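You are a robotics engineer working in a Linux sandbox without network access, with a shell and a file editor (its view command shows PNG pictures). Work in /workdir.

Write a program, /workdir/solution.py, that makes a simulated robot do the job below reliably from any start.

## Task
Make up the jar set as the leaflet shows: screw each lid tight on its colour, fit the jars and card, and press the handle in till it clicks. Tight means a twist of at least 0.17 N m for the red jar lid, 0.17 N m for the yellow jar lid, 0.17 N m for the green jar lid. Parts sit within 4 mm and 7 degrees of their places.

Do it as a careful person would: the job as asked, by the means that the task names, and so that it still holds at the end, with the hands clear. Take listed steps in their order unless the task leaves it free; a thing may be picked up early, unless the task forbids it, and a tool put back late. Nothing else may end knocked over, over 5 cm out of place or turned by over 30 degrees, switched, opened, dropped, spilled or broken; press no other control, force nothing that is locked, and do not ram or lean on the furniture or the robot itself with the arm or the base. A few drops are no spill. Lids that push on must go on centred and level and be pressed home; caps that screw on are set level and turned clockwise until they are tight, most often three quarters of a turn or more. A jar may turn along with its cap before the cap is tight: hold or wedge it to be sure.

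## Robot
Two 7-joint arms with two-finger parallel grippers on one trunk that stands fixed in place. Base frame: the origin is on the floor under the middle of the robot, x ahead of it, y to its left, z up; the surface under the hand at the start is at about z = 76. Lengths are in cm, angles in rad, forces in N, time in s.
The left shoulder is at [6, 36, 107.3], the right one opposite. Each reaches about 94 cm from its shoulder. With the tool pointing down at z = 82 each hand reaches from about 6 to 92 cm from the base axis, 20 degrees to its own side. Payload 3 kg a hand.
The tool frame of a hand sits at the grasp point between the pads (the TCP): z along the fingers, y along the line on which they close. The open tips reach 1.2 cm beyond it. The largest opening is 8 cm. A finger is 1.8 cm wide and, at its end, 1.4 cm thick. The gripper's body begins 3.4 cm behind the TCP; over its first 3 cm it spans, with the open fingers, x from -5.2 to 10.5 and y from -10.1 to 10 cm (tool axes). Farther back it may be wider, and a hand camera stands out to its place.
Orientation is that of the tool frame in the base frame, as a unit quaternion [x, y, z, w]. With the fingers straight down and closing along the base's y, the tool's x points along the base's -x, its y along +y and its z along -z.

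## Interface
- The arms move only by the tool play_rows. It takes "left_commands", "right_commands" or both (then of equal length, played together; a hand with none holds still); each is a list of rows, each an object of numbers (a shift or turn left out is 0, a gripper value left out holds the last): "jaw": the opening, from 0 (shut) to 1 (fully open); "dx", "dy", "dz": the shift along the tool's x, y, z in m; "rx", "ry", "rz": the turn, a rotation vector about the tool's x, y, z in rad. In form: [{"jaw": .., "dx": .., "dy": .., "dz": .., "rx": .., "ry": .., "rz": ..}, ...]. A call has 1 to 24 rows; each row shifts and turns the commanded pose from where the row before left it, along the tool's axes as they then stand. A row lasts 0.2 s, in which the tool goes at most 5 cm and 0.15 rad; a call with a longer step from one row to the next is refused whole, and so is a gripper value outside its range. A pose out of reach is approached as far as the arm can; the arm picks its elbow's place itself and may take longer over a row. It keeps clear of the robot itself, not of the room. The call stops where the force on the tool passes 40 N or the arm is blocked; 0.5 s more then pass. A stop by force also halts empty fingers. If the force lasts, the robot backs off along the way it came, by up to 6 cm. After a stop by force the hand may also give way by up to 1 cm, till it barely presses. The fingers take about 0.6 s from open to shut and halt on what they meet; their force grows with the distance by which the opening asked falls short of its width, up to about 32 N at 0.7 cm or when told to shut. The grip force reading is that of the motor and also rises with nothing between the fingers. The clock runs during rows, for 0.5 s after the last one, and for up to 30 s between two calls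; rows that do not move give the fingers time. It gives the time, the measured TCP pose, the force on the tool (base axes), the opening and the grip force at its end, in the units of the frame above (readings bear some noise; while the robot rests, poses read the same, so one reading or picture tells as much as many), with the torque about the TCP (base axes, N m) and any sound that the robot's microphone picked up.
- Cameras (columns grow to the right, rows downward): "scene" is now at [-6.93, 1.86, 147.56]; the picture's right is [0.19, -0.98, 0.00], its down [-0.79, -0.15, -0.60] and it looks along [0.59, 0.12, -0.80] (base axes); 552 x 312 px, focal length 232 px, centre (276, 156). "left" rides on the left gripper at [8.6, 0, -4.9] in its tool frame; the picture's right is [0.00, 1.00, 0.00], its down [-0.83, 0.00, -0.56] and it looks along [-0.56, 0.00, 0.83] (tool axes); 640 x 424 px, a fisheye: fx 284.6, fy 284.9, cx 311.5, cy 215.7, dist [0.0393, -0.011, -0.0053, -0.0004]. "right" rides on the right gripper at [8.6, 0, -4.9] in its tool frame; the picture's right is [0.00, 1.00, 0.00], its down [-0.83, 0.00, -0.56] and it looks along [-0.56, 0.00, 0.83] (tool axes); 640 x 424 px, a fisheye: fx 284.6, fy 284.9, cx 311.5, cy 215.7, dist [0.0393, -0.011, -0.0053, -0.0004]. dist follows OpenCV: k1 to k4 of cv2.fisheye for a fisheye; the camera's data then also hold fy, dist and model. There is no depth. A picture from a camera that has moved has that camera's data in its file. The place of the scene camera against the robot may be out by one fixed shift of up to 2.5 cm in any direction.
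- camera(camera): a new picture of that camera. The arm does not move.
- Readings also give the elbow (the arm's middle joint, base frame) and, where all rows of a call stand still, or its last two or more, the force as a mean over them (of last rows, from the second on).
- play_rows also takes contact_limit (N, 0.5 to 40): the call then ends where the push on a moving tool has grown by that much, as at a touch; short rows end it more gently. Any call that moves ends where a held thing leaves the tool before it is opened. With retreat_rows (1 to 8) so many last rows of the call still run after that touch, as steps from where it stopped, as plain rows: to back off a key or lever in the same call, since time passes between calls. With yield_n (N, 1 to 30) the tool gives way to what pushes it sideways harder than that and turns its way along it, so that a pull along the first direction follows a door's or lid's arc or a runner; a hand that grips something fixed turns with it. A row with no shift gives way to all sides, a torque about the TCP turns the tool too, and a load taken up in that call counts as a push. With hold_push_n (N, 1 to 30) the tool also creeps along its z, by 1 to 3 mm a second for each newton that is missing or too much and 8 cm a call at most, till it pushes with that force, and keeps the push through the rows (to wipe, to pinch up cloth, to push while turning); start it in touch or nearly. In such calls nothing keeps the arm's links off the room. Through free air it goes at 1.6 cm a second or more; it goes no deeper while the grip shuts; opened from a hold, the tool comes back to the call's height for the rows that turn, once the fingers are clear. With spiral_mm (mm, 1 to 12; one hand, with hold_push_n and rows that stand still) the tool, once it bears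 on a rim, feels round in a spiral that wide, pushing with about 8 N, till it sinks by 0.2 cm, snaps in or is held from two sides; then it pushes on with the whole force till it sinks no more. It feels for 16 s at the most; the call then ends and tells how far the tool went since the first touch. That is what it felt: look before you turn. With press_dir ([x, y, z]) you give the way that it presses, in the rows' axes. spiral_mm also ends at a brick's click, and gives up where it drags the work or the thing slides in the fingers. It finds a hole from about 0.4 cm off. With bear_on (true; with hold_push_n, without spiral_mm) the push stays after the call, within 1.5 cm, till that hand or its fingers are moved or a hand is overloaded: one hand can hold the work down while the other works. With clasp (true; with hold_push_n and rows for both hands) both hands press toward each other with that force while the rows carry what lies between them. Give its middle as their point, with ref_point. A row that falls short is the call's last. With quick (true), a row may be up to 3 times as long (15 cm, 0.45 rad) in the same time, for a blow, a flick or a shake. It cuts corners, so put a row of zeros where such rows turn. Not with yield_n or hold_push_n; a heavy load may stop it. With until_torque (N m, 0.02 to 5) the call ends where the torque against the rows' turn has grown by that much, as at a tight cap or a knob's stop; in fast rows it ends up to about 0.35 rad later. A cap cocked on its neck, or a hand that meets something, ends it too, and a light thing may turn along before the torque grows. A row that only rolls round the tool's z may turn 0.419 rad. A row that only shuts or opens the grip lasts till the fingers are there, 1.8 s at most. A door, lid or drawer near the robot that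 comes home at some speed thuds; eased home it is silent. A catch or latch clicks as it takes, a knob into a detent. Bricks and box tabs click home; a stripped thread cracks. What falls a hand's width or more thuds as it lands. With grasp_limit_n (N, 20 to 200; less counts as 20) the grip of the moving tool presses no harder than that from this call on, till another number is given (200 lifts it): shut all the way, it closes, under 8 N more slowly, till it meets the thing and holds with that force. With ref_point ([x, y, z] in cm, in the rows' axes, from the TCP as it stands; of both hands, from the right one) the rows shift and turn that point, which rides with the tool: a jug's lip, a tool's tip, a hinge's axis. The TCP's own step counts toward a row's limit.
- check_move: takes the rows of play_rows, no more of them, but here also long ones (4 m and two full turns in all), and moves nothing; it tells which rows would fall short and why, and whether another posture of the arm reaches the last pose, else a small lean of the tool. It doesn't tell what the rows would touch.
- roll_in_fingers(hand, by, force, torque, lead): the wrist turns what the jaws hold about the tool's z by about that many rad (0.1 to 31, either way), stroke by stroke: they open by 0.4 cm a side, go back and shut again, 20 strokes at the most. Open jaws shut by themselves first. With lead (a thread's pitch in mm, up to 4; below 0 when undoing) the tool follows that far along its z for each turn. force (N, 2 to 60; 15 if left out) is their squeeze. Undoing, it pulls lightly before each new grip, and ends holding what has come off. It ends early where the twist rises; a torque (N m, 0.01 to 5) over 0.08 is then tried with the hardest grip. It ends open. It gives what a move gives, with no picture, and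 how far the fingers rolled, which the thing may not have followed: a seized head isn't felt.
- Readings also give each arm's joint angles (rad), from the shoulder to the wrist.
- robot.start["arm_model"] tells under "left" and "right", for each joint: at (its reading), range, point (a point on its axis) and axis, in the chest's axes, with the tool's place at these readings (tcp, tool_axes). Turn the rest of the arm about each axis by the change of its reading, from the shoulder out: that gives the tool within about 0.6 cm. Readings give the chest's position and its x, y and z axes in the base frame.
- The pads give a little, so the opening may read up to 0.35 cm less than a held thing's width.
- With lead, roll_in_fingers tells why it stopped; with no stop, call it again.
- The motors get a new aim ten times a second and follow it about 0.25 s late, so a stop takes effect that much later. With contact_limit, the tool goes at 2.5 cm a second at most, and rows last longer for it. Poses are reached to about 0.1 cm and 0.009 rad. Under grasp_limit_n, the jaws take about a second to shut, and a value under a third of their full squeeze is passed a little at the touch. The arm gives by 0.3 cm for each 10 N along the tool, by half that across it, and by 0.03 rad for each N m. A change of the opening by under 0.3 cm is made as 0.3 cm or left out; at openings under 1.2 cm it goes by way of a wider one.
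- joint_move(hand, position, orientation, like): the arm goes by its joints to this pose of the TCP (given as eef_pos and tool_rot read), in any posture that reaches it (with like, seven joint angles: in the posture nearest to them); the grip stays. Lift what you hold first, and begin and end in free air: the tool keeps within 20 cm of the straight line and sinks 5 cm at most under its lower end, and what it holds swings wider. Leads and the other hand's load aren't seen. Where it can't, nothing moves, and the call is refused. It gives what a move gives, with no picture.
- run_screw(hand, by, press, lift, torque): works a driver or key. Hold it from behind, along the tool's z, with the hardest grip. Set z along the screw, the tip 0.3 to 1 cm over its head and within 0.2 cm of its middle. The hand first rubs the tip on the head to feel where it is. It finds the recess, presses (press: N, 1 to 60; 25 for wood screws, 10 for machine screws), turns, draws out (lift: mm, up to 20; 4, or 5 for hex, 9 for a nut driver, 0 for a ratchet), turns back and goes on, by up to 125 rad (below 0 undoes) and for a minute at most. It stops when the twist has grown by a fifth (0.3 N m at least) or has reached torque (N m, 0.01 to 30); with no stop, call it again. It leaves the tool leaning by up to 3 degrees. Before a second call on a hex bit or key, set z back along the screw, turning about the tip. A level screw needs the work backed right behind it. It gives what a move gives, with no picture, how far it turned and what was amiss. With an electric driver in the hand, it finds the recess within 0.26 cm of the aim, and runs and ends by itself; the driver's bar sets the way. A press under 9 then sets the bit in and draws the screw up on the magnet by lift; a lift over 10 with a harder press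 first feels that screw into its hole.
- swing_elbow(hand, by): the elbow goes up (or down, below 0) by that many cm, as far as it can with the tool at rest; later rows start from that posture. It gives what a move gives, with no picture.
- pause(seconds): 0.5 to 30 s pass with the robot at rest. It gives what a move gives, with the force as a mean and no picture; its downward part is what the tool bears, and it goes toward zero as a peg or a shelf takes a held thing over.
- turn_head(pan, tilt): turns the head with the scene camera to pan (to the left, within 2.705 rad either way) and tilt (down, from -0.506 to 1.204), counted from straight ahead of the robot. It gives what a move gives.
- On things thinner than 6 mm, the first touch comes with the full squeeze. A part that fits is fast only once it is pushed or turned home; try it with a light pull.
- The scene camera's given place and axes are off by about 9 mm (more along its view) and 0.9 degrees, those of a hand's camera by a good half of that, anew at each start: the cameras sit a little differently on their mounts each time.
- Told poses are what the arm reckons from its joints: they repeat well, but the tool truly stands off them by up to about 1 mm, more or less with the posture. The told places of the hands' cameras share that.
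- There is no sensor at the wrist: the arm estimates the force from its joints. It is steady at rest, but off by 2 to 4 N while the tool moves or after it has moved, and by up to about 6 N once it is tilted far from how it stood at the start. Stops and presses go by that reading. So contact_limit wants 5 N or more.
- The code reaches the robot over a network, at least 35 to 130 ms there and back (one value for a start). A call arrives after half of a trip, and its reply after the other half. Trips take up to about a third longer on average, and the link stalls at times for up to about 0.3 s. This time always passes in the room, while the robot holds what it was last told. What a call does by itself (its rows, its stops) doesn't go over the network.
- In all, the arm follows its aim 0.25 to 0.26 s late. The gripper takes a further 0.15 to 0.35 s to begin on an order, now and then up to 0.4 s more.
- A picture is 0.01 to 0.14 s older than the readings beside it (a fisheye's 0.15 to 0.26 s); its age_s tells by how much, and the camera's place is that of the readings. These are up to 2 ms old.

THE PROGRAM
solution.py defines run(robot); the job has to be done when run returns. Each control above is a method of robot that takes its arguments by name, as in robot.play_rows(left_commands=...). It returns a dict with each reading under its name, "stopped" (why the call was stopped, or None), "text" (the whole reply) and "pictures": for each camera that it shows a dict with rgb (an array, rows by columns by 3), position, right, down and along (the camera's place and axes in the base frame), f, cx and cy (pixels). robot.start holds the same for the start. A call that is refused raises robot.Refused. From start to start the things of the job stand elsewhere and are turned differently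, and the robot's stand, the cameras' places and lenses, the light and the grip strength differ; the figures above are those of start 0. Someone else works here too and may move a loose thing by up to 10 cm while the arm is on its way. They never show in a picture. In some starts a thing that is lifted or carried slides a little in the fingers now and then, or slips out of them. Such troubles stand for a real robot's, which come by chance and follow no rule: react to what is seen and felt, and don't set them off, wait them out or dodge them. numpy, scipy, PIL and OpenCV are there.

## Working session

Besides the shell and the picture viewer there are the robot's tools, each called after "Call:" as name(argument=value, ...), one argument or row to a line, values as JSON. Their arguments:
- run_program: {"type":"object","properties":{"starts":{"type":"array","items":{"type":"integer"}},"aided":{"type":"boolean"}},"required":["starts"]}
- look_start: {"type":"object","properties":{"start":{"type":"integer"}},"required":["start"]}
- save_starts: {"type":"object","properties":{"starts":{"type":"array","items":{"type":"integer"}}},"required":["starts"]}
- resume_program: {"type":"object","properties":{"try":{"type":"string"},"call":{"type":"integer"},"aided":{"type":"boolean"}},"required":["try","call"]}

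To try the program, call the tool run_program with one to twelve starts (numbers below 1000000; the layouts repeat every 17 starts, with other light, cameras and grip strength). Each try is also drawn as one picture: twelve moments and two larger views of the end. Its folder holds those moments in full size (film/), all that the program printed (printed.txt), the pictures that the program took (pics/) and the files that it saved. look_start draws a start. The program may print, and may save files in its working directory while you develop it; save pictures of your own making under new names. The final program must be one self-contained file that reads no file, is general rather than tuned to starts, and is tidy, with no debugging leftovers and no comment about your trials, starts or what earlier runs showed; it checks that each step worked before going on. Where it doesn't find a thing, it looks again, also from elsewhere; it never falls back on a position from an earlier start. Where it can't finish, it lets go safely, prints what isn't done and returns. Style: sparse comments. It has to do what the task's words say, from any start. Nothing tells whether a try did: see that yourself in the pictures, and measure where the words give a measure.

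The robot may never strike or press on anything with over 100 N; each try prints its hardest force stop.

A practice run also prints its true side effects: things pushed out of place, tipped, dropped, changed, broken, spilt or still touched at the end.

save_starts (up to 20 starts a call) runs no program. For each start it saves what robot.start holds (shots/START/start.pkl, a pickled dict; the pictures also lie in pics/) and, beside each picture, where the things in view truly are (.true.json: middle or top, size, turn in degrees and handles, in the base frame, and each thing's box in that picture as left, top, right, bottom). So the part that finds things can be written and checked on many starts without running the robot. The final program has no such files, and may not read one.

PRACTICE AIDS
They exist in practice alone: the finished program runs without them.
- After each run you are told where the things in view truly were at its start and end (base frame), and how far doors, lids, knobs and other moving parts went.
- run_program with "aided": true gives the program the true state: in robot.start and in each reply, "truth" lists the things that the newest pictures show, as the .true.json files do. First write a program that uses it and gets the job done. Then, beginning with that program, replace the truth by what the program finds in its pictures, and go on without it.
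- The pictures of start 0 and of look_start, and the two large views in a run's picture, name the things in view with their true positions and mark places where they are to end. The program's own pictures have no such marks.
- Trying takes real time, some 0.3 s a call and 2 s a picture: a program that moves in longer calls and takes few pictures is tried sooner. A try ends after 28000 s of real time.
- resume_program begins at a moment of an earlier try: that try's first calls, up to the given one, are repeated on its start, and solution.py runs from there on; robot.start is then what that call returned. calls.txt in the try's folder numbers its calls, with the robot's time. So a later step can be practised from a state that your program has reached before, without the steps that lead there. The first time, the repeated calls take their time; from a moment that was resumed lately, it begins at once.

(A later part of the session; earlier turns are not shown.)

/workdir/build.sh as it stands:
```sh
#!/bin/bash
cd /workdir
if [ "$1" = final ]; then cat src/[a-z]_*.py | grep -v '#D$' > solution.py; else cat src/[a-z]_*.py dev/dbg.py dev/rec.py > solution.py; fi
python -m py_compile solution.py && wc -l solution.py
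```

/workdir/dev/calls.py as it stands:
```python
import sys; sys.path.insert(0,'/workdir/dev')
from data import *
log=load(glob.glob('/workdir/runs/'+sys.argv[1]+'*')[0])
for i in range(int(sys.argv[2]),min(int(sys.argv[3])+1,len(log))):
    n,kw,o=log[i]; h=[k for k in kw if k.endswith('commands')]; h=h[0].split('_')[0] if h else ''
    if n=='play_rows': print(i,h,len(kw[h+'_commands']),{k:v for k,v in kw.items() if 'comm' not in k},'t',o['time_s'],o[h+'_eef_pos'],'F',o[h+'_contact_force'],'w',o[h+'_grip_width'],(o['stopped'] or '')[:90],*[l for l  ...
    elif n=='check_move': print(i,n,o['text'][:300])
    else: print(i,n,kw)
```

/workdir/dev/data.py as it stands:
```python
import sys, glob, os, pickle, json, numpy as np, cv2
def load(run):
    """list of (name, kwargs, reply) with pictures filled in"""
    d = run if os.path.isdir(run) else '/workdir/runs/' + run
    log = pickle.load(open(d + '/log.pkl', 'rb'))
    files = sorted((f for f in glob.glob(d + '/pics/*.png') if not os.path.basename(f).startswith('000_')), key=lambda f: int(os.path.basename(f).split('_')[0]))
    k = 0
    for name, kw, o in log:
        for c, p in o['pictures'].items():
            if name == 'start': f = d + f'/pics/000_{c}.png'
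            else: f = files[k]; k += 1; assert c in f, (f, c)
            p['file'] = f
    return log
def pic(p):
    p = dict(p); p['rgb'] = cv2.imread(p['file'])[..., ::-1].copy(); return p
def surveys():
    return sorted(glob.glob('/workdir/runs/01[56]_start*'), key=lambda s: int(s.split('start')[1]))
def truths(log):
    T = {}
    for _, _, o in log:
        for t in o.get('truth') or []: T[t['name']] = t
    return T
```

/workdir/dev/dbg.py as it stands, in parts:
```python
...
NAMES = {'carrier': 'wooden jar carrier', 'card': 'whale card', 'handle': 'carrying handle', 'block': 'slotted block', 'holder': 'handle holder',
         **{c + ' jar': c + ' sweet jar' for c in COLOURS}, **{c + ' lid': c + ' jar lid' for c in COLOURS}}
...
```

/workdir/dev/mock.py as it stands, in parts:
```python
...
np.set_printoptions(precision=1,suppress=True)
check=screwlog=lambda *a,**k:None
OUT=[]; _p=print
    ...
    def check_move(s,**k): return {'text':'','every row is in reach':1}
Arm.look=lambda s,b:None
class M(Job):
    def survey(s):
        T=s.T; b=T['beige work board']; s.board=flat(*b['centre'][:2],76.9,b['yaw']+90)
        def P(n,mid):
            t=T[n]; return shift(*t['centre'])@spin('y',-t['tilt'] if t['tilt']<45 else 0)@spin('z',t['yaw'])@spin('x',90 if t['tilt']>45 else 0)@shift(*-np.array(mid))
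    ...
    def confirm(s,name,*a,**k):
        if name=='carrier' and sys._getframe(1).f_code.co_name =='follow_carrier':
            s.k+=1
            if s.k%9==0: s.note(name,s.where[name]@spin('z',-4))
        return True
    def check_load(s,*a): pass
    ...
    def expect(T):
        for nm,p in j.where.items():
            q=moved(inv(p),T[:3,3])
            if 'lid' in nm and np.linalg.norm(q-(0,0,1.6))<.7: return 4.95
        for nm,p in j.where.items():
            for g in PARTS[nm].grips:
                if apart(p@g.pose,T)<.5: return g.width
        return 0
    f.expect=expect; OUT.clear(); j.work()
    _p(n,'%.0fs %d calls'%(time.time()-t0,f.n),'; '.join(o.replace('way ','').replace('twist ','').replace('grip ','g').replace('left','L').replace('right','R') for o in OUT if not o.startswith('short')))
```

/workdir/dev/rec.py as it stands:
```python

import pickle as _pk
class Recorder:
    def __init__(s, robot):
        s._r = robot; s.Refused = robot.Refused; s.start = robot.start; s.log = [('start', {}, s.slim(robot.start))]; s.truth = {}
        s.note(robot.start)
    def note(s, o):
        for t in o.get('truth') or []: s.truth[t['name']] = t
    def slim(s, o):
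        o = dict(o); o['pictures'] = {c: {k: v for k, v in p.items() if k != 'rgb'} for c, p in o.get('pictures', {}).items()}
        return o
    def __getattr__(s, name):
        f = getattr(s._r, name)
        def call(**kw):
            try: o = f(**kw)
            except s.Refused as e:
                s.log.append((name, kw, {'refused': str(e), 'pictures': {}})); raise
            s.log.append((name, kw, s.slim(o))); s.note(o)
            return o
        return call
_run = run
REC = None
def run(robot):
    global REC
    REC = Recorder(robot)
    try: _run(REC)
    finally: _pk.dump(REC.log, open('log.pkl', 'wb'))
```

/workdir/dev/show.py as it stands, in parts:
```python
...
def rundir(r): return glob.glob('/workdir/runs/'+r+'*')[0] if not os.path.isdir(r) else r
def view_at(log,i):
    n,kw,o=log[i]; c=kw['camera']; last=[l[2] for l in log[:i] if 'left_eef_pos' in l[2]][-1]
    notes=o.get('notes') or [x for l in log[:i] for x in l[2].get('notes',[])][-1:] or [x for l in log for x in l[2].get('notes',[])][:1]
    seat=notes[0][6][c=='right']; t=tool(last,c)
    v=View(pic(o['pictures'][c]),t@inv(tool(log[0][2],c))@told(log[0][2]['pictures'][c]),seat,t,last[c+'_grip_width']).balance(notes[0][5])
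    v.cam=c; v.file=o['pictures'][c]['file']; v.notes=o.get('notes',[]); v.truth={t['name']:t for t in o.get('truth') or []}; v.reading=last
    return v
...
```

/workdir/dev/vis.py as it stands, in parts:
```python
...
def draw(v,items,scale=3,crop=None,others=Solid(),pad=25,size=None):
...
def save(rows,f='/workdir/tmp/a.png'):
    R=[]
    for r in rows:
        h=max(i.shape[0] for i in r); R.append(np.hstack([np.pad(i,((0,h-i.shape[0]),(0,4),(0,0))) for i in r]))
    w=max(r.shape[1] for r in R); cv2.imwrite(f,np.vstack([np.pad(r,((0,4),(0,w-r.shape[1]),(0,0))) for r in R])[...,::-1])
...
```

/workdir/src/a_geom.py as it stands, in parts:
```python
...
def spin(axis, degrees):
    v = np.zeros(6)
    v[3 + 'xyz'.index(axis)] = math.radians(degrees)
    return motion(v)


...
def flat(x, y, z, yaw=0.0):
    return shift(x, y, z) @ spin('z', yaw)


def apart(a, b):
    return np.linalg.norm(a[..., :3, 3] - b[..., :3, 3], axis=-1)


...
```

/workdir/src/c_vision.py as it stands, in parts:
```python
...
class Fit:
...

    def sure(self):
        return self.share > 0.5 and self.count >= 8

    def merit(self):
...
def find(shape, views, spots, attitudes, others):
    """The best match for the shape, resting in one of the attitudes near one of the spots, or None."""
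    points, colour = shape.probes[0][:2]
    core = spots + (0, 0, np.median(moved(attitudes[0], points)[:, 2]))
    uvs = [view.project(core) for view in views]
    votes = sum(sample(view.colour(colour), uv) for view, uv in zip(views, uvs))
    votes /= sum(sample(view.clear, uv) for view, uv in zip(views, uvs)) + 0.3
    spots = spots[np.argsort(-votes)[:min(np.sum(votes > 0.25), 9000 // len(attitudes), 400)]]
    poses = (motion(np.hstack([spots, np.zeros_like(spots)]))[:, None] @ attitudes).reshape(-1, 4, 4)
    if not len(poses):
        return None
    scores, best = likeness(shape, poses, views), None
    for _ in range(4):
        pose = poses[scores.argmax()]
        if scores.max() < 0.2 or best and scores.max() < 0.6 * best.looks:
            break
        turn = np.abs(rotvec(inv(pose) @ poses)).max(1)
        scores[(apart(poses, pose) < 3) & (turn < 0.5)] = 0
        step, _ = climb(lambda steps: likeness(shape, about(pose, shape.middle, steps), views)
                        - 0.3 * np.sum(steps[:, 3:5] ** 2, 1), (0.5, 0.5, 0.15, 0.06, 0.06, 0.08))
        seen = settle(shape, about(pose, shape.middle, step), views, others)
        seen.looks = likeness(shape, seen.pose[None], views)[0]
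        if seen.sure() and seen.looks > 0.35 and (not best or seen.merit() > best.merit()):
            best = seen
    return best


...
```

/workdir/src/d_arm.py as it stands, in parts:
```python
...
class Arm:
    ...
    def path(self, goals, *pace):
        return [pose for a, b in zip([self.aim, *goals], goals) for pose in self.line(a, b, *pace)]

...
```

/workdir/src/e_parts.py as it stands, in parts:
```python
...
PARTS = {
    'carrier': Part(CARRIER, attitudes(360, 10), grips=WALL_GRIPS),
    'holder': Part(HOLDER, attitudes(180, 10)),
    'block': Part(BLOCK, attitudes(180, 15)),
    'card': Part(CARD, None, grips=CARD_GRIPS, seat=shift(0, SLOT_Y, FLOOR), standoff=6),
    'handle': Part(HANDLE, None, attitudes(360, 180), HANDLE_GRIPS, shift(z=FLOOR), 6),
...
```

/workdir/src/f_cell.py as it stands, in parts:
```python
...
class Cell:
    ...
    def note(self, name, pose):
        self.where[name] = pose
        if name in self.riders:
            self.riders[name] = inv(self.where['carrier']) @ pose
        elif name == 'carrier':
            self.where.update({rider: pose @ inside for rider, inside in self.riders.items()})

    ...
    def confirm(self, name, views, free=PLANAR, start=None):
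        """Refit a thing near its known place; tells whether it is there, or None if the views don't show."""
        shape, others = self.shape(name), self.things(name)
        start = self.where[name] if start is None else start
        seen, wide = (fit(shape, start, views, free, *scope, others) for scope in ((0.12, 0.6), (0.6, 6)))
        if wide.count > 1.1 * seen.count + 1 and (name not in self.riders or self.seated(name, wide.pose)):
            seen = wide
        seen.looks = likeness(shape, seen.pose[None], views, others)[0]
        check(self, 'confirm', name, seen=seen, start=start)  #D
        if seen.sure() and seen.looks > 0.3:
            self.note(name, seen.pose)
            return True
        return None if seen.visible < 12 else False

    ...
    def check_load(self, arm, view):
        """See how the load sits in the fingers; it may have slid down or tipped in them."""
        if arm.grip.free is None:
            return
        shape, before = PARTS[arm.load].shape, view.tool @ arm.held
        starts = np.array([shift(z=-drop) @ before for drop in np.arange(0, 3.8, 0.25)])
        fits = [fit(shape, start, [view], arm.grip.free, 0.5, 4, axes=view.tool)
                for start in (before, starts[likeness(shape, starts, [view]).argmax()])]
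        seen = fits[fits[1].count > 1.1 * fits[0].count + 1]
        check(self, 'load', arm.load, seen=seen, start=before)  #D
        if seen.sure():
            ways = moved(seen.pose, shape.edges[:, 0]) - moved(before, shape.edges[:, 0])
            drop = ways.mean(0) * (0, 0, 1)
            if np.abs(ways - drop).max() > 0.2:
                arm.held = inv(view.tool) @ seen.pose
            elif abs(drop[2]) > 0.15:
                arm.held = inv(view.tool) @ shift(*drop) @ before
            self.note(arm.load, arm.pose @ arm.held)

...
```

```bash
cd /workdir && python - <<'E'
def sub(f,a,b):
    s=open(f).read(); assert s.count(a)==1,(f,a,s.count(a)); open(f,'w').write(s.replace(a,b))
sub('src/c_vision.py','''    def sure(self):
        return self.share > 0.5 and self.count >= 8
''','''    def sure(self):
        return self.count >= 8 and self.looks > 0.3 and self.share + 0.4 * self.looks > 0.7
''')
sub('src/c_vision.py',"if seen.sure() and seen.looks > 0.35 and (not","if seen.sure() and (not")
sub('src/f_cell.py',"if seen.sure() and seen.looks > 0.3:","if seen.sure():")
sub('src/f_cell.py',"""        if seen.sure():
            ways =""","""        if seen.count >= 8 and seen.share > 0.5:
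            ways =""")
f='dev/mock.py'
sub(f,"check=screwlog=","check=screwlog=overturn=")
sub(f,'''        if name=='carrier' and sys._getframe(1).f_code.co_name =='follow_carrier':
            s.k+=1
            if s.k%9==0: s.note(name,s.where[name]@spin('z',-4))
''','')
sub(f,"Arm.look=lambda s,b:None","Arm.look=lambda s,b:None\nCNT=[0]\ndef _tq(s):\n    CNT[0]+=1; return 0.6 if CNT[0]%70>62 else 0\nArm.torque=property(_tq)")
sub(f,"if apart(p@g.pose,T)<.5: return g.width","if apart(p@g.pose,T)<.5 and not (nm=='carrier' and j.riders): return g.width")
sub(f,"if not o.startswith('short')","if not o.startswith(('short','pressed'))")
E
python dev/mock.py 0 1 2 3 4 5 6 > tmp/o1 & python dev/mock.py 7 8 9 10 11 12 13 14 > tmp/o2; wait; cat tmp/o1 tmp/o2 | cut -c1-420
```

```text
0 1s 292 calls red jar L 0.8 g0 -52 -21; yellow jar L 0.8 g0 28 -15; green jar L 0.9 g0 31 -9; red lid R 1.3 g0 64 44; yellow lid L 1.0 g0 50 30; green lid R 1.0 g0 49 52; card L 0.6 g0 -3 -9; handle R 1.2 g0 -59 3
1 3s 235 calls red jar L 1.1 g0 58 58; yellow jar L 1.1 g0 46 60; green jar L 2.0 g11 28 79; red lid L 1.6 g0 93 103; yellow lid L 1.3 g0 96 105; green lid L 0.9 g0 110 106; drag ['yellow jar', 'red jar'] L [  0. -12.] 49.99999999999997; card R 2.0 g12 25 -37; handle R 1.7 g0 -57 -30
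2 1s 286 calls red jar L 1.1 g0 73 63; yellow jar L 1.1 g0 -8 -22; green jar L 3.5 g19 60 -37; red lid L 1.1 g0 57 18; yellow lid L 1.1 g0 66 23; green lid R 1.6 g0 93 59; card R 0.9 g12 25 4; handle R 2.6 g1 -58 12
3 1s 222 calls red jar L 0.7 g0 -57 -34; yellow jar L 0.6 g0 34 58; green jar L 1.1 g18 75 45; red lid L 0.8 g0 102 101; yellow lid L 0.8 g0 85 103; green lid L 0.7 g0 106 105; card L 2.1 g0 -8 -134; handle L 1.0 g0 94 58
4 1s 287 calls red jar L 0.9 g0 -38 -32; yellow jar L 1.0 g0 -4 -26; green jar L 1.1 g0 -49 -21; red lid L 0.9 g0 7 13; yellow lid L 0.9 g0 29 19; green lid L 1.1 g0 9 24; card R 1.6 g12 21 1; handle L 4.0 g2 -90 -23
5 1s 264 calls red jar L 0.6 g5 117 71; red jar L 0.8 g0 -25 -33; yellow jar L 1.3 g0 -2 56; green jar L 1.4 g0 88 55; red lid L 1.2 g0 100 102; yellow lid L 1.3 g0 96 101; green lid L 1.5 g0 97 100; drag ['yellow jar', 'red jar'] L [-3.  0.] 0.0; card R 2.5 g16 -157 -86; drag ['yellow jar', 'red jar'] L [ 0. -4.] 0.0; handle R 3.0 g1 -63 -91
6 1s 283 calls red jar L 0.6 g0 45 65; yellow jar L 0.8 g0 81 63; green jar L 0.9 g0 43 61; red lid L 1.0 g0 7 110; yellow lid L 0.9 g0 110 108; green lid L 2.2 g0 126 106; card L 1.0 g0 -8 72; handle L 1.4 g0 93 63
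7 2s 299 calls red jar L 0.9 g0 84 75; yellow jar L 0.7 g0 -45 -21; green jar L 0.8 g0 9 -27; red lid R 1.2 g0 63 49; yellow lid L 0.9 g0 31 24; green lid L 0.7 g0 -5 18; drag ['yellow jar', 'red jar'] L [ 0. -0.] -50.0; card L 2.6 g0 -4 113; handle R 1.2 g0 -56 -50
8 1s 223 calls red jar L 1.1 g0 -29 -25; yellow jar L 1.5 g0 49 -20; green jar L 2.9 g0 -21 -16; red lid L 1.5 g0 19 20; yellow lid L 1.2 g0 25 25; green lid R 2.0 g0 4 63; card R 0.9 g12 29 9; handle R 3.4 g1 -53 16
9 3s 335 calls red jar L 1.2 g0 -14 -27; yellow jar L 1.1 g0 -23 -22; drag ['yellow jar', 'red jar'] L [ 0. 16.] -25.000000000000014; green jar L 2.9 g3 70 135; drag ['yellow jar', 'red jar'] L [-3.  0.] 0.0; red lid L 1.4 g0 -74 -19; yellow lid L 1.1 g0 -5 -14; green lid L 1.3 g0 -8 -8; drag ['yellow jar', 'red jar'] L [-3. -4.] 25.0; card R 2.6 g12 27 -2; drag ['yellow jar', 'red jar'] L [-3. -4.] -1.42108547152020
10 1s 223 calls red jar L 1.2 g0 75 71; yellow jar L 1.3 g0 22 74; green jar L 1.2 g0 16 77; red lid L 1.9 g0 111 116; yellow lid L 1.3 g0 103 119; green lid L 1.8 g0 -28 122; card R 3.0 g12 22 -87; handle R 1.1 g0 -60 -82
11 1s 297 calls red jar L 0.9 g0 -33 -49; yellow jar L 1.1 g0 -50 -55; green jar L 1.0 g0 -46 -61; red lid L 0.9 g0 2 -4; yellow lid L 0.9 g0 -13 -10; drag ['yellow jar', 'red jar'] L [-3.  0.] 0.0; green lid L 1.9 g0 -51 -15; card L 4.0 g8 -10 129; handle R 3.0 g1 -61 -23
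12 1s 223 calls red jar L 0.8 g0 -40 -19; yellow jar L 1.0 g0 -58 -13; green jar L 1.0 g0 -45 -8; red lid L 0.7 g0 11 26; yellow lid L 1.3 g0 26 32; green lid L 1.1 g0 64 37; card R 0.9 g12 26 2; handle R 1.0 g0 -53 8
13 1s 285 calls red jar L 1.2 g3 78 71; yellow jar L 1.0 g0 -34 -18; green jar L 1.0 g0 -13 -13; red lid L 1.0 g0 65 22; yellow lid L 0.9 g0 22 27; green lid L 1.3 g0 23 32; card R 1.1 g12 26 4; handle R 1.1 g0 -55 9
14 1s 236 calls drag [] L [ 9. 20.] 0.0; red jar L 0.6 g0 -62 -42; yellow jar L 0.8 g0 -6 -49; green jar L 1.2 g0 54 -57; red lid L 0.5 g0 -3 3; yellow lid L 0.5 g0 -3 -4; green lid L 0.6 g0 -1 -12; card L 2.3 g0 -12 131; handle L 1.9 g0 -92 -49
```

```bash
cd /workdir && ./build.sh
```

```text
1509 solution.py
```

Call:
run_program(
  starts=[5,0],
  aided=true,
)

```text
start 5: the program ran to its end; ended at 1170 s after 775 calls; force stops 0; side effects: none; picture: runs/023_start5/film.png
truly, at the start (base frame, cm): wooden jar carrier middle [69.9, 17.0, 78.4], turned -5.0 degrees; red sweet jar middle [60.8, 58.9, 78.5], turned -156.0 degrees; yellow sweet jar middle [62.8, 29.3, 80.5], turned 36.0 degrees; green sweet jar middle [76.9, 34.2, 80.5], turned -138.0 degrees; whale card middle [80.0, -5.0, 79.7], turned -90.0 degrees; red jar lid middle [60.0, 5.4, 77.7], turned 175.0 degrees; yellow jar lid middle [68.9, 0.0, 77.7], turned 36.0 degrees; green jar lid middle [54.5, -8.4, 77.4], turned 35.0 degrees; carrying handle middle [71.5, -16.5, 83.8], turned 0.0 degrees; handle holder middle [71.5, -16.5, 77.9], turned 0.0 degrees; slotted block middle [80.0, -5.0, 77.7], turned -90.0 degrees; beige work board middle [70.5, 16.0, 76.4], turned -90.0 degrees
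truly, at the end (base frame, cm): wooden jar carrier middle [70.7, 17.3, 78.4], turned -56.0 degrees; red sweet jar middle [67.7, 23.3, 81.3], turned 125.0 degrees; yellow sweet jar middle [71.5, 17.8, 81.3], turned 38.0 degrees; green sweet jar middle [75.1, 12.3, 81.3], turned 119.0 degrees; whale card middle [67.8, 15.3, 80.0], turned -56.0 degrees; red jar lid middle [67.7, 23.3, 84.5], turned 52.0 degrees; yellow jar lid middle [71.5, 17.8, 84.5], turned -68.0 degrees; green jar lid middle [75.1, 12.3, 84.5], turned -34.0 degrees; carrying handle middle [71.6, -16.6, 83.8], turned 0.0 degrees
truly, parts that move: upper blank right front tab turns from 90 (shut) to 0 (open) degrees: -0 at the start, -0 to -0 on the way, -0 at the end; upper blank front wall turns from 90 (shut) to 0 (open) degrees: 0 at the start, 0 to 0 on the way, 0 at the end; lower blank right front tab turns from 90 (shut) to 0 (open) degrees: -0 at the start, -0 to -0 on the way, -0 at the end
[36] red jar: the red jar is not where it was seen
[75] red jar: it slipped from the fingers
[97] red jar: it slipped from the fingers
[163] green jar: it slipped from the fingers
[473] green lid: it does not sit down on the neck
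[625] handle: the fingers met something
[644] handle: the fingers met something
[663] handle: the fingers met something
[682] handle: the fingers met something
[701] handle: the fingers met something
[720] handle: the fingers met something
[739] handle: the fingers met something
[758] handle: the fingers met something
[772] Not done: the handle and what follows it.

start 0: the program ran to its end; ended at 766 s after 554 calls; force stops 0; side effects: none; picture: runs/023_start0/film.png
truly, at the start (base frame, cm): wooden jar carrier middle [53.3, 7.9, 78.4], turned -90.0 degrees; red sweet jar middle [52.3, 28.0, 80.5], turned -107.0 degrees; yellow sweet jar middle [42.7, 1.1, 80.5], turned 119.0 degrees; green sweet jar middle [36.5, 39.6, 80.5], turned -97.0 degrees; whale card middle [59.8, -13.1, 79.7], turned -90.0 degrees; red jar lid middle [52.0, -12.6, 77.7], turned 91.0 degrees; yellow jar lid middle [41.6, 9.5, 77.7], turned 118.0 degrees; green jar lid middle [34.5, -5.5, 77.4], turned 179.0 degrees; carrying handle middle [51.3, -24.6, 83.8], turned 0.0 degrees; gift with a red bow middle [76.0, 35.7, 85.9], turned -89.0 degrees; handle holder middle [51.3, -24.6, 77.9], turned 0.0 degrees; slotted block middle [59.8, -13.1, 77.7], turned -90.0 degrees; beige work board middle [50.3, 7.9, 76.4], turned -90.0 degrees; leaflet middle [76.5, -0.9, 89.3], turned -89.0 degrees; maroon gift middle [76.1, 35.9, 79.2], turned -91.0 degrees
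truly, at the end (base frame, cm): wooden jar carrier middle [53.9, 7.5, 78.4], turned -155.0 degrees; red sweet jar middle [60.3, 9.4, 81.3], turned -159.0 degrees; yellow sweet jar middle [54.3, 6.7, 81.3], turned 20.0 degrees; green sweet jar middle [48.3, 3.9, 81.3], turned 112.0 degrees; whale card middle [52.4, 10.9, 80.0], turned -155.0 degrees; red jar lid middle [60.3, 9.4, 84.5], turned -71.0 degrees; yellow jar lid middle [54.3, 6.7, 84.5], turned -47.0 degrees; green jar lid middle [48.3, 3.9, 84.5], turned 118.0 degrees; carrying handle middle [54.3, 6.7, 84.1], turned 25.0 degrees; handle holder middle [51.4, -24.7, 77.9], turned 0.0 degrees
[61] yellow jar: it slipped from the fingers
[115] green jar: it slipped from the fingers
[516] handle: the carrier is not where it was seen
```

```bash
cd /workdir; for s in 5 0; do echo == $s; grep -E 'screw|over' runs/023_start$s/debug.txt | grep -B9 -A1 over | grep -v '^--' | sed -E 's/^\[[0-9]+\] +//; s/screw //; s/ z [0-9.]+//' | tr '\n' '|' | sed 's/|\([0-9]* F [0-9]* T [-0-9.]* |\)\{0\}/|/g' | fold -w 230; echo; done; grep -hE 'short|slid|pressed|drag' runs/023_start5/debug.txt | tr '\n' ' '; echo;  grep -hE 'short|slid|pressed|drag' runs/023_start0/debug.txt | tr '\n' ' '
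```

```text
== 5
15 F 15 T 0.02 |30 F 15 T 0.13 |45 F 14 T -0.14 |60 F 17 T 0.09 |75 F 18 T 0.13 |90 F 14 T 0.49 |15 F 9 T 0.57 |19 F 8 T 0.49 |19 F 8 T 0.44 |over [95.0, 169.0, -6.0] [63.6, 18.5, 84.5]|25 F 5 T 0.62 |over [93.0, 167.0, -7.0] [63.
7, 18.5, 84.5]|31 F 5 T 0.49 |over [87.0, 161.0, -13.0] [63.7, 18.4, 84.5]|37 F 6 T 0.38 |over [82.0, 155.0, -19.0] [63.8, 18.4, 84.5]|15 F 14 T 0.07 |45 F 15 T 0.10 |60 F 15 T 0.01 |75 F 15 T 0.22 |83 F 15 T 0.17 |98 F 15 T 0.73 
|15 F 9 T 0.46 |23 F 9 T 0.56 |27 F 8 T 0.75 |27 F 8 T 0.72 |over [-53.0, 54.0, -31.0] [70.0, 16.1, 84.5]|33 F 8 T 0.55 |over [-59.0, 48.0, -37.0] [70.0, 16.1, 84.5]|39 F 8 T 0.74 |over [-64.0, 43.0, -42.0] [69.9, 16.1, 84.5]|45 F
 8 T 0.74 |over [-70.0, 36.0, -48.0] [70.0, 16.1, 84.5]|15 F 12 T 0.04 |30 F 12 T 0.01 |45 F 12 T 0.02 |60 F 12 T 0.05 |75 F 13 T 0.05 |90 F 13 T 0.23 |15 F 10 T 0.31 |23 F 10 T 0.63 |27 F 9 T 0.53 |27 F 9 T 0.49 |over [-36.0, 117
.0, -56.0] [73.8, 11.2, 84.5]|33 F 9 T 0.55 |over [-40.0, 113.0, -61.0] [73.8, 11.3, 84.5]|39 F 10 T 0.56 |over [-44.0, 109.0, -64.0] [73.7, 11.3, 84.5]|45 F 10 T 0.52 |over [-50.0, 103.0, -70.0] [73.8, 11.4, 84.5]|
== 0
15 F 16 T -0.09 heard: thud|30 F 18 T -0.16 heard: thud|45 F 17 T -0.13 heard: thud|60 F 17 T -0.07 heard: thud|75 F 18 T 0.04 heard: thud|90 F 16 T 0.21 heard: thud|15 F 14 T 0.59 heard: thud|19 F 13 T 0.51 heard: thud|19 F 13 T 
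0.48 heard: thud|over [-10.0, -98.0, -92.0] [54.4, 14.6, 84.5]|25 F 10 T 0.67 heard: thud|over [-13.0, -100.0, -95.0] [54.4, 14.7, 84.5]|31 F 12 T 0.24 heard: thud|over [-19.0, -107.0, -101.0] [54.4, 14.7, 84.5]|37 F 12 T 0.53 hea
rd: thud|over [-25.0, -113.0, -107.0] [54.4, 14.6, 84.5]|15 F 18 T -0.03 heard: thud|30 F 15 T 0.08 heard: thud|45 F 17 T -0.05 heard: thud|60 F 17 T -0.24 heard: thud|75 F 17 T 0.07 heard: thud|90 F 15 T 0.10 heard: thud|15 F 13 
T 0.34 heard: thud|23 F 15 T 0.78 heard: thud|27 F 14 T 0.55 heard: thud|27 F 14 T 0.49 heard: thud|over [-8.0, 59.0, -115.0] [52.4, 8.6, 84.5]|33 F 16 T 0.55 heard: thud|over [-13.0, 54.0, -121.0] [52.5, 8.7, 84.5]|39 F 14 T 0.75
 heard: thud|over [-16.0, 51.0, -123.0] [52.5, 8.8, 84.5]|45 F 16 T 0.61 heard: thud|over [-21.0, 47.0, -128.0] [52.6, 8.9, 84.5]|15 F 16 T 0.07 heard: thud|15 F 16 T 0.10 heard: thud|30 F 16 T -0.11 heard: thud|45 F 15 T -0.13 he
ard: thud|60 F 18 T -0.12 heard: thud|75 F 17 T 0.04 heard: thud|90 F 19 T 0.23 heard: thud|15 F 15 T 0.53 heard: thud|19 F 16 T 0.45 heard: thud|19 F 15 T 0.43 heard: thud|over [130.0, 124.0, -141.0] [48.6, 3.7, 84.5]|25 F 16 T 0
.62 heard: thud|over [124.0, 118.0, -146.0] [48.6, 3.7, 84.5]|31 F 14 T 0.70 heard: thud|over [118.0, 112.0, -153.0] [48.6, 3.7, 84.5]|37 F 12 T 0.47 heard: thud|over [117.0, 110.0, -154.0] [48.6, 3.7, 84.5]|
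[64]    short -0.07 [0. 0.]  [127]    short -0.15 [0. 0.]  [149]    short -0.14 [0. 0.]  [193]    short -0.06 [0. 0.]  [215]    short -0.12 [0. 0.]  [323]    short 0.02 [0. 0.]  [431]    short 0.65 [0. 0.]  [436]    short 0.81 [0.   0.15]  [441]    short 0.77 [ 0.   -0.15]  [446]    short 0.75 [0.17 0.  ]  [451]    short 0.78 [-0.17  0.  ]  [456]    short 0.82 [0.18 0.18]  [461]    short 0.73 [-0.18 -0.18]  [466]    short 0.58 [ 0.18 -0.18]  [471]    short 0.93 [-0.18  0.18]  [482]    short 0.70 [0. 0.]  [487]    short 0.30 [0.   0.15]  [578]    drag ['yellow jar', 'red jar'] left [0. 0.] 24.999999999999993 [612]    short 0.56 [0. 0.]  [618]    drag ['yellow jar', 'red jar'] left [-3. -8.] 7.105427357601002e-15 [639]    drag ['yellow jar', 'red jar'] left [-6. -4.] -24.999999999999993 [658]    drag ['yellow jar', 'red jar'] left [-6. -4.] -25.000000000000014 [677]    drag ['yellow jar', 'red jar'] left [-6. -4.] -25.0 [696]    drag ['yellow jar', 'red jar'] left [-6. -4.] -25.0 [715]    drag ['yellow jar', 'red jar'] left [-6. -4.] -25.000000000000007 [734]    drag ['yellow jar', 'red jar'] left [-6. -4.] -24.999999999999993 [753]    drag ['yellow jar', 'red jar'] left [-6. -4.] -25.0 
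[47]    short -0.01 [0. 0.]  [91]    short 1.69 [0. 0.]  [96]    short 1.74 [0.   0.15]  [101]    short 0.00 [ 0.   -0.15]  [145]    short -0.03 [0. 0.] heard: thud [167]    short 0.08 [0. 0.] heard: thud [273]    short 0.16 [0. 0.] heard: thud [382]    short 0.18 [0. 0.] heard: thud [491]    short 0.72 [0. 0.] heard: thud [525]    short 1.70 [0. 0.]  [530]    short 1.75 [0.   0.15]  [535]    short 2.12 [ 0.   -0.15]  [540]    short 1.95 [0.17 0.  ]  [545]    short 0.13 [-0.17  0.  ]  [546]    pressed 15 -0.00 heard: snap 
```

```bash
cd /workdir && python dev/calls.py 023_start5 617 626 | cut -c1-200; awk -F'[][]' '$2>=425 && $2<=490' runs/023_start5/debug.txt | grep -v screw | grep -E 'green|short|carrier' | cut -c1-130; awk -F'[][]' '$2>=615 && $2<=626' runs/023_start5/debug.txt | cut -c1-130
```

```text
617 pause {'seconds': 0.5}
618 camera {'camera': 'right'}
619 right 20 {} t 902.4 [35.96, -45.94, 108.12] F [-1.0, -1.0, -0.4] w 0.76 
620 pause {'seconds': 0.5}
621 left 16 {} t 907.4 [71.42, 17.69, 89.73] F [-1.9, -0.5, -0.8] w 7.03 
622 pause {'seconds': 0.5}
623 camera {'camera': 'left'}
624 left 3 {} t 910.0 [71.47, 17.77, 86.75] F [-2.6, -1.1, -0.5] w 7.03 
625 left 4 {'contact_limit': 9} t 912.4 [71.5, 17.85, 83.5] F [-2.9, 0.8, 0.5] w 7.03 stopped in row 4 (left hand): the force on the tool changed by as much as was asked; the c
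626 pause {'seconds': 0.5}
[425]    confirm carrier was (0.07 0.06 -0.03 0.5 0.0) fit (0.05 0.06 -0.03 0.5 0.0) sh 0.77 n 86 lk 0.69
[425]    confirm green jar was (-0.16 -0.05 0.03 -0.8 0.0) fit (-0.50 0.01 0.03 -1.0 0.0) sh 0.71 n 12 lk 0.51
[425]    load green lid was (-0.01 0.04 0.09 0.0 -0.8) fit (0.02 0.01 0.11 0.0 -0.2) sh 0.90 n 19 lk 0.00
[428]    load green lid was (-0.01 0.03 -0.00 0.0 -0.6) fit (-0.00 0.03 0.04 0.0 -0.6) sh 0.95 n 20 lk 0.00
[428]    confirm carrier was (0.05 0.06 -0.03 0.5 0.0) fit (0.06 0.03 -0.03 0.5 0.0) sh 0.77 n 78 lk 0.62
[431]    short 0.65 [0. 0.] 
[432]    load green lid was (-0.03 0.01 0.03 0.0 -6.4) fit (-0.01 0.01 0.09 0.0 -0.2) sh 1.00 n 20 lk 0.00
[436]    short 0.81 [0.   0.15] 
[437]    load green lid was (0.04 0.01 0.08 0.0 -0.7) fit (0.07 0.00 0.05 0.0 -0.6) sh 1.00 n 20 lk 0.00
[441]    short 0.77 [ 0.   -0.15] 
[442]    load green lid was (-0.02 0.09 0.04 0.0 -1.6) fit (-0.01 0.09 0.03 0.0 -0.4) sh 1.00 n 20 lk 0.00
[446]    short 0.75 [0.17 0.  ] 
[447]    load green lid was (0.02 -0.00 0.02 0.0 -1.9) fit (0.07 -0.01 -0.01 0.0 0.1) sh 1.00 n 20 lk 0.00
[451]    short 0.78 [-0.17  0.  ] 
[452]    load green lid was (0.03 -0.05 0.05 0.0 -1.7) fit (0.03 -0.05 0.06 0.0 -0.2) sh 1.00 n 20 lk 0.00
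[456]    short 0.82 [0.18 0.18] 
[457]    load green lid was (0.02 -0.05 0.09 0.0 -1.9) fit (0.05 -0.05 0.08 0.0 -0.1) sh 1.00 n 20 lk 0.00
[461]    short 0.73 [-0.18 -0.18] 
[462]    load green lid was (0.03 -0.02 0.00 0.0 -2.8) fit (0.05 -0.02 -0.00 0.0 -0.2) sh 1.00 n 20 lk 0.00
[466]    short 0.58 [ 0.18 -0.18] 
[467]    load green lid was (-0.06 0.06 0.05 0.0 -7.9) fit (-0.15 0.06 0.19 0.0 -1.7) sh 0.95 n 19 lk 0.00
[471]    short 0.93 [-0.18  0.18] 
[472]    load green lid was (-0.11 0.01 0.20 0.0 -1.8) fit (-0.02 0.00 0.11 0.0 -0.7) sh 0.95 n 19 lk 0.00
[473] green lid: it does not sit down on the neck
[476]    confirm carrier was (0.06 0.03 -0.03 0.5 0.0) fit (0.05 0.02 -0.03 0.5 0.0) sh 0.90 n 111 lk 0.69
[476]    confirm green jar was (-0.50 0.07 0.03 -1.0 0.0) fit (-0.37 -0.07 0.03 1.3 0.0) sh 0.83 n 10 lk 0.57
[476]    load green lid was (-0.05 0.07 0.11 0.0 -2.8) fit (0.00 0.01 0.03 0.0 -1.7) sh 1.00 n 20 lk 0.00
[479]    load green lid was (-0.04 0.05 0.23 0.0 -1.9) fit (0.02 0.05 0.16 0.0 -0.8) sh 1.00 n 20 lk 0.00
[479]    confirm carrier was (0.05 0.02 -0.03 0.5 0.0) fit (0.09 0.05 -0.03 0.2 0.0) sh 0.86 n 85 lk 0.68
[482]    short 0.70 [0. 0.] 
[483]    load green lid was (-0.10 0.03 0.17 0.0 -7.9) fit (-0.16 0.04 0.28 0.0 -3.5) sh 0.89 n 16 lk 0.00
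[487]    short 0.30 [0.   0.15] 
[618]    confirm carrier was (0.22 0.04 0.00 -0.4 0.0) fit (0.06 0.01 0.00 -0.3 0.0) sh 0.88 n 149 lk 0.82
[618]    confirm red jar was (0.03 -0.07 0.05 -1.3 0.0) fit (0.03 -0.08 0.05 -1.1 0.0) sh 1.00 n 12 lk 0.81
[618]    confirm yellow jar was (0.00 -0.01 0.05 -0.8 0.0) fit (-0.02 -0.02 0.05 -0.8 0.0) sh 0.90 n 9 lk 0.63
[618]    confirm green jar was (0.05 -0.07 0.05 -1.1 0.0) fit (0.04 -0.08 0.05 -1.0 0.0) sh 0.88 n 14 lk 0.66
[618]    confirm red lid was (-0.03 -0.04 0.15 0.0 0.0) fit (-0.03 -0.06 0.15 0.0 0.0) sh 0.96 n 23 lk 0.85
[618]    confirm yellow lid was (0.06 0.03 0.05 0.0 0.0) fit (0.05 0.03 0.05 0.0 0.0) sh 0.96 n 23 lk 0.82
[618]    confirm green lid was (0.13 -0.08 0.06 0.0 0.0) fit (0.12 -0.08 0.06 0.0 0.0) sh 1.00 n 24 lk 0.82
[618]    confirm card was (0.29 0.19 0.00 -0.4 -4.0) fit (-0.06 -0.03 0.16 -0.4 -0.9) sh 1.00 n 26 lk 0.74
[618]    drag ['yellow jar', 'red jar'] left [-3. -8.] 7.105427357601002e-15
[623]    confirm carrier was (0.06 0.01 0.00 -0.3 0.0) fit (-0.01 0.02 0.00 -0.5 0.0) sh 0.73 n 88 lk 0.43
[625] handle: the fingers met something
```

```bash
cd /workdir && awk -F'[][]' '$2>=497 && $2<=560' runs/023_start0/debug.txt | grep -vE 'confirm (red|yellow|green)' | cut -c1-130; awk -F'[][]' '$2>=70 && $2<=108' runs/023_start0/debug.txt | grep -E 'load|short|carrier' | cut -c1-130; cat > tmp/z.py <<'E'
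import sys; sys.path.insert(0,'dev')
from show import *
I=[]
for run,i,name in (('023_start5',425,'green jar'),('022_start5',207,'yellow jar'),('022_start5',318,'green jar')):
    log=load(rundir(run)); v=view_at(log,i); t=[l[2]['truth'] for l in log[:i+1] if l[2].get('truth')]
    T={x['name']:x for tt in t for x in tt}[NAMES[name]]
    p=flat(*T['centre'][:2],T['centre'][2]-3.65+0.05,T['yaw']); n=[n for n in v.notes if n[1]==name][0]
    I.append([draw(v,[(PARTS[name].shape,q)],crop=True,size=330,pad=25) for q in (p,n[3])])
save([I[0]+I[1],I[2]])
E
python tmp/z.py
```

```text
[497]    confirm carrier was (0.18 -0.09 -0.13 0.5 0.0) fit (0.21 0.09 -0.13 0.2 0.0) sh 0.84 n 143 lk 0.79
[497]    confirm card was (0.22 -0.19 -0.13 0.5 -4.0) fit (0.11 -0.18 -0.13 0.5 -3.8) sh 0.50 n 13 lk 0.76
[501]    way handle right 1.1 grip 0 twist -59 -62
[507]    confirm handle was (-0.14 0.11 0.09 0.1 0.0) fit (0.01 0.04 0.09 0.1 0.0) sh 0.85 n 127 lk 0.90
[513]    confirm carrier was (0.21 0.09 -0.13 0.2 0.0) fit (0.16 0.16 -0.13 0.8 0.0) sh 0.64 n 55 lk 0.48
[513]    confirm card was (0.03 -0.23 -0.13 1.1 -3.8) fit (0.03 -0.23 -0.13 1.1 -3.8) sh 0.00 n 0 lk 0.07
[513]    load handle was (0.02 -0.00 0.14 0.1 0.4) fit (-0.07 -0.04 -0.05 0.1 0.6) sh 0.76 n 13 lk 0.00
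[516]    load handle was (0.09 0.03 -0.09 -0.0 0.2) fit (0.05 0.02 -0.04 -0.0 0.5) sh 0.76 n 13 lk 0.00
[516]    confirm carrier was (0.16 0.16 -0.13 0.8 0.0) fit (0.17 0.61 -0.13 0.3 0.0) sh 0.80 n 12 lk 0.02
[516] handle: the carrier is not where it was seen
[519]    confirm carrier was (0.16 0.16 -0.13 0.8 0.0) fit (0.16 0.10 -0.13 0.8 0.0) sh 0.80 n 74 lk 0.45
[519]    confirm card was (0.04 -0.29 -0.13 1.1 -3.8) fit (0.04 -0.29 -0.13 1.1 -3.8) sh 0.00 n 0 lk 0.07
[519]    load handle was (0.02 -0.04 -0.16 -0.0 0.3) fit (-0.05 -0.07 -0.17 -0.0 1.0) sh 0.71 n 12 lk 0.00
[522]    load handle was (0.09 0.07 -0.06 0.7 0.3) fit (0.03 0.04 -0.05 0.7 0.8) sh 0.88 n 15 lk 0.00
[522]    confirm carrier was (0.16 0.10 -0.13 0.8 0.0) fit (0.16 0.10 -0.13 0.8 0.0) sh 0.00 n 0 lk 0.27
[525]    short 1.70 [0. 0.] 
[526]    load handle was (0.07 0.02 -0.13 -0.3 0.1) fit (0.01 -0.01 -0.11 -0.3 0.8) sh 0.82 n 14 lk 0.00
[530]    short 1.75 [0.   0.15] 
[531]    load handle was (0.07 -0.01 -0.08 -0.3 0.1) fit (0.01 -0.04 -0.07 -0.3 0.8) sh 0.94 n 16 lk 0.00
[535]    short 2.12 [ 0.   -0.15] 
[536]    load handle was (0.10 -0.04 0.19 0.2 0.0) fit (0.04 -0.07 -0.11 0.2 0.7) sh 0.95 n 19 lk 0.00
[540]    short 1.95 [0.17 0.  ] 
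[541]    load handle was (0.04 0.05 -0.08 -0.4 0.2) fit (-0.03 0.02 -0.08 -0.4 1.0) sh 0.95 n 19 lk 0.00
[545]    short 0.13 [-0.17  0.  ] 
[546]    pressed 15 -0.00 heard: snap
[552]    confirm carrier was (0.16 0.10 -0.13 -0.2 0.0) fit (0.21 0.13 -0.13 -0.4 0.0) sh 0.75 n 92 lk 0.57
[552]    confirm card was (0.09 -0.25 -0.13 -0.1 -3.8) fit (0.09 -0.25 -0.13 -0.1 -3.8) sh 0.00 n 0 lk 0.06
[552]    confirm handle was (0.00 -0.00 -0.13 -0.0 0.1) fit (-0.18 0.12 -0.15 -0.2 0.1) sh 0.91 n 71 lk 0.93
[85]    confirm carrier was (0.09 0.06 0.05 -0.1 0.0) fit (0.16 0.08 0.05 0.1 0.0) sh 0.72 n 68 lk 0.76
[85]    load yellow jar was (0.01 0.01 -0.03 0.2 0.3) fit (0.01 -0.02 -0.02 0.2 0.2) sh 1.00 n 12 lk 0.00
[88]    load yellow jar was (0.03 -0.05 0.45 0.1 0.2) fit (0.02 -0.04 0.00 0.1 0.2) sh 0.92 n 11 lk 0.00
[88]    confirm carrier was (0.16 0.08 0.05 0.1 0.0) fit (0.16 0.08 0.05 0.1 0.0) sh 0.00 n 0 lk 0.47
[91]    short 1.69 [0. 0.] 
[92]    load yellow jar was (0.02 -0.06 0.09 0.1 0.2) fit (0.02 -0.10 0.14 0.1 1.2) sh 0.83 n 10 lk 0.00
[96]    short 1.74 [0.   0.15] 
[97]    load yellow jar was (0.06 -0.08 0.04 0.0 0.4) fit (0.06 -0.09 0.07 -0.0 0.5) sh 0.92 n 11 lk 0.00
[101]    short 0.00 [ 0.   -0.15] 
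[107]    confirm carrier was (0.16 -0.02 0.05 0.1 0.0) fit (0.11 0.08 0.05 -0.1 0.0) sh 0.75 n 77 lk 0.76
```

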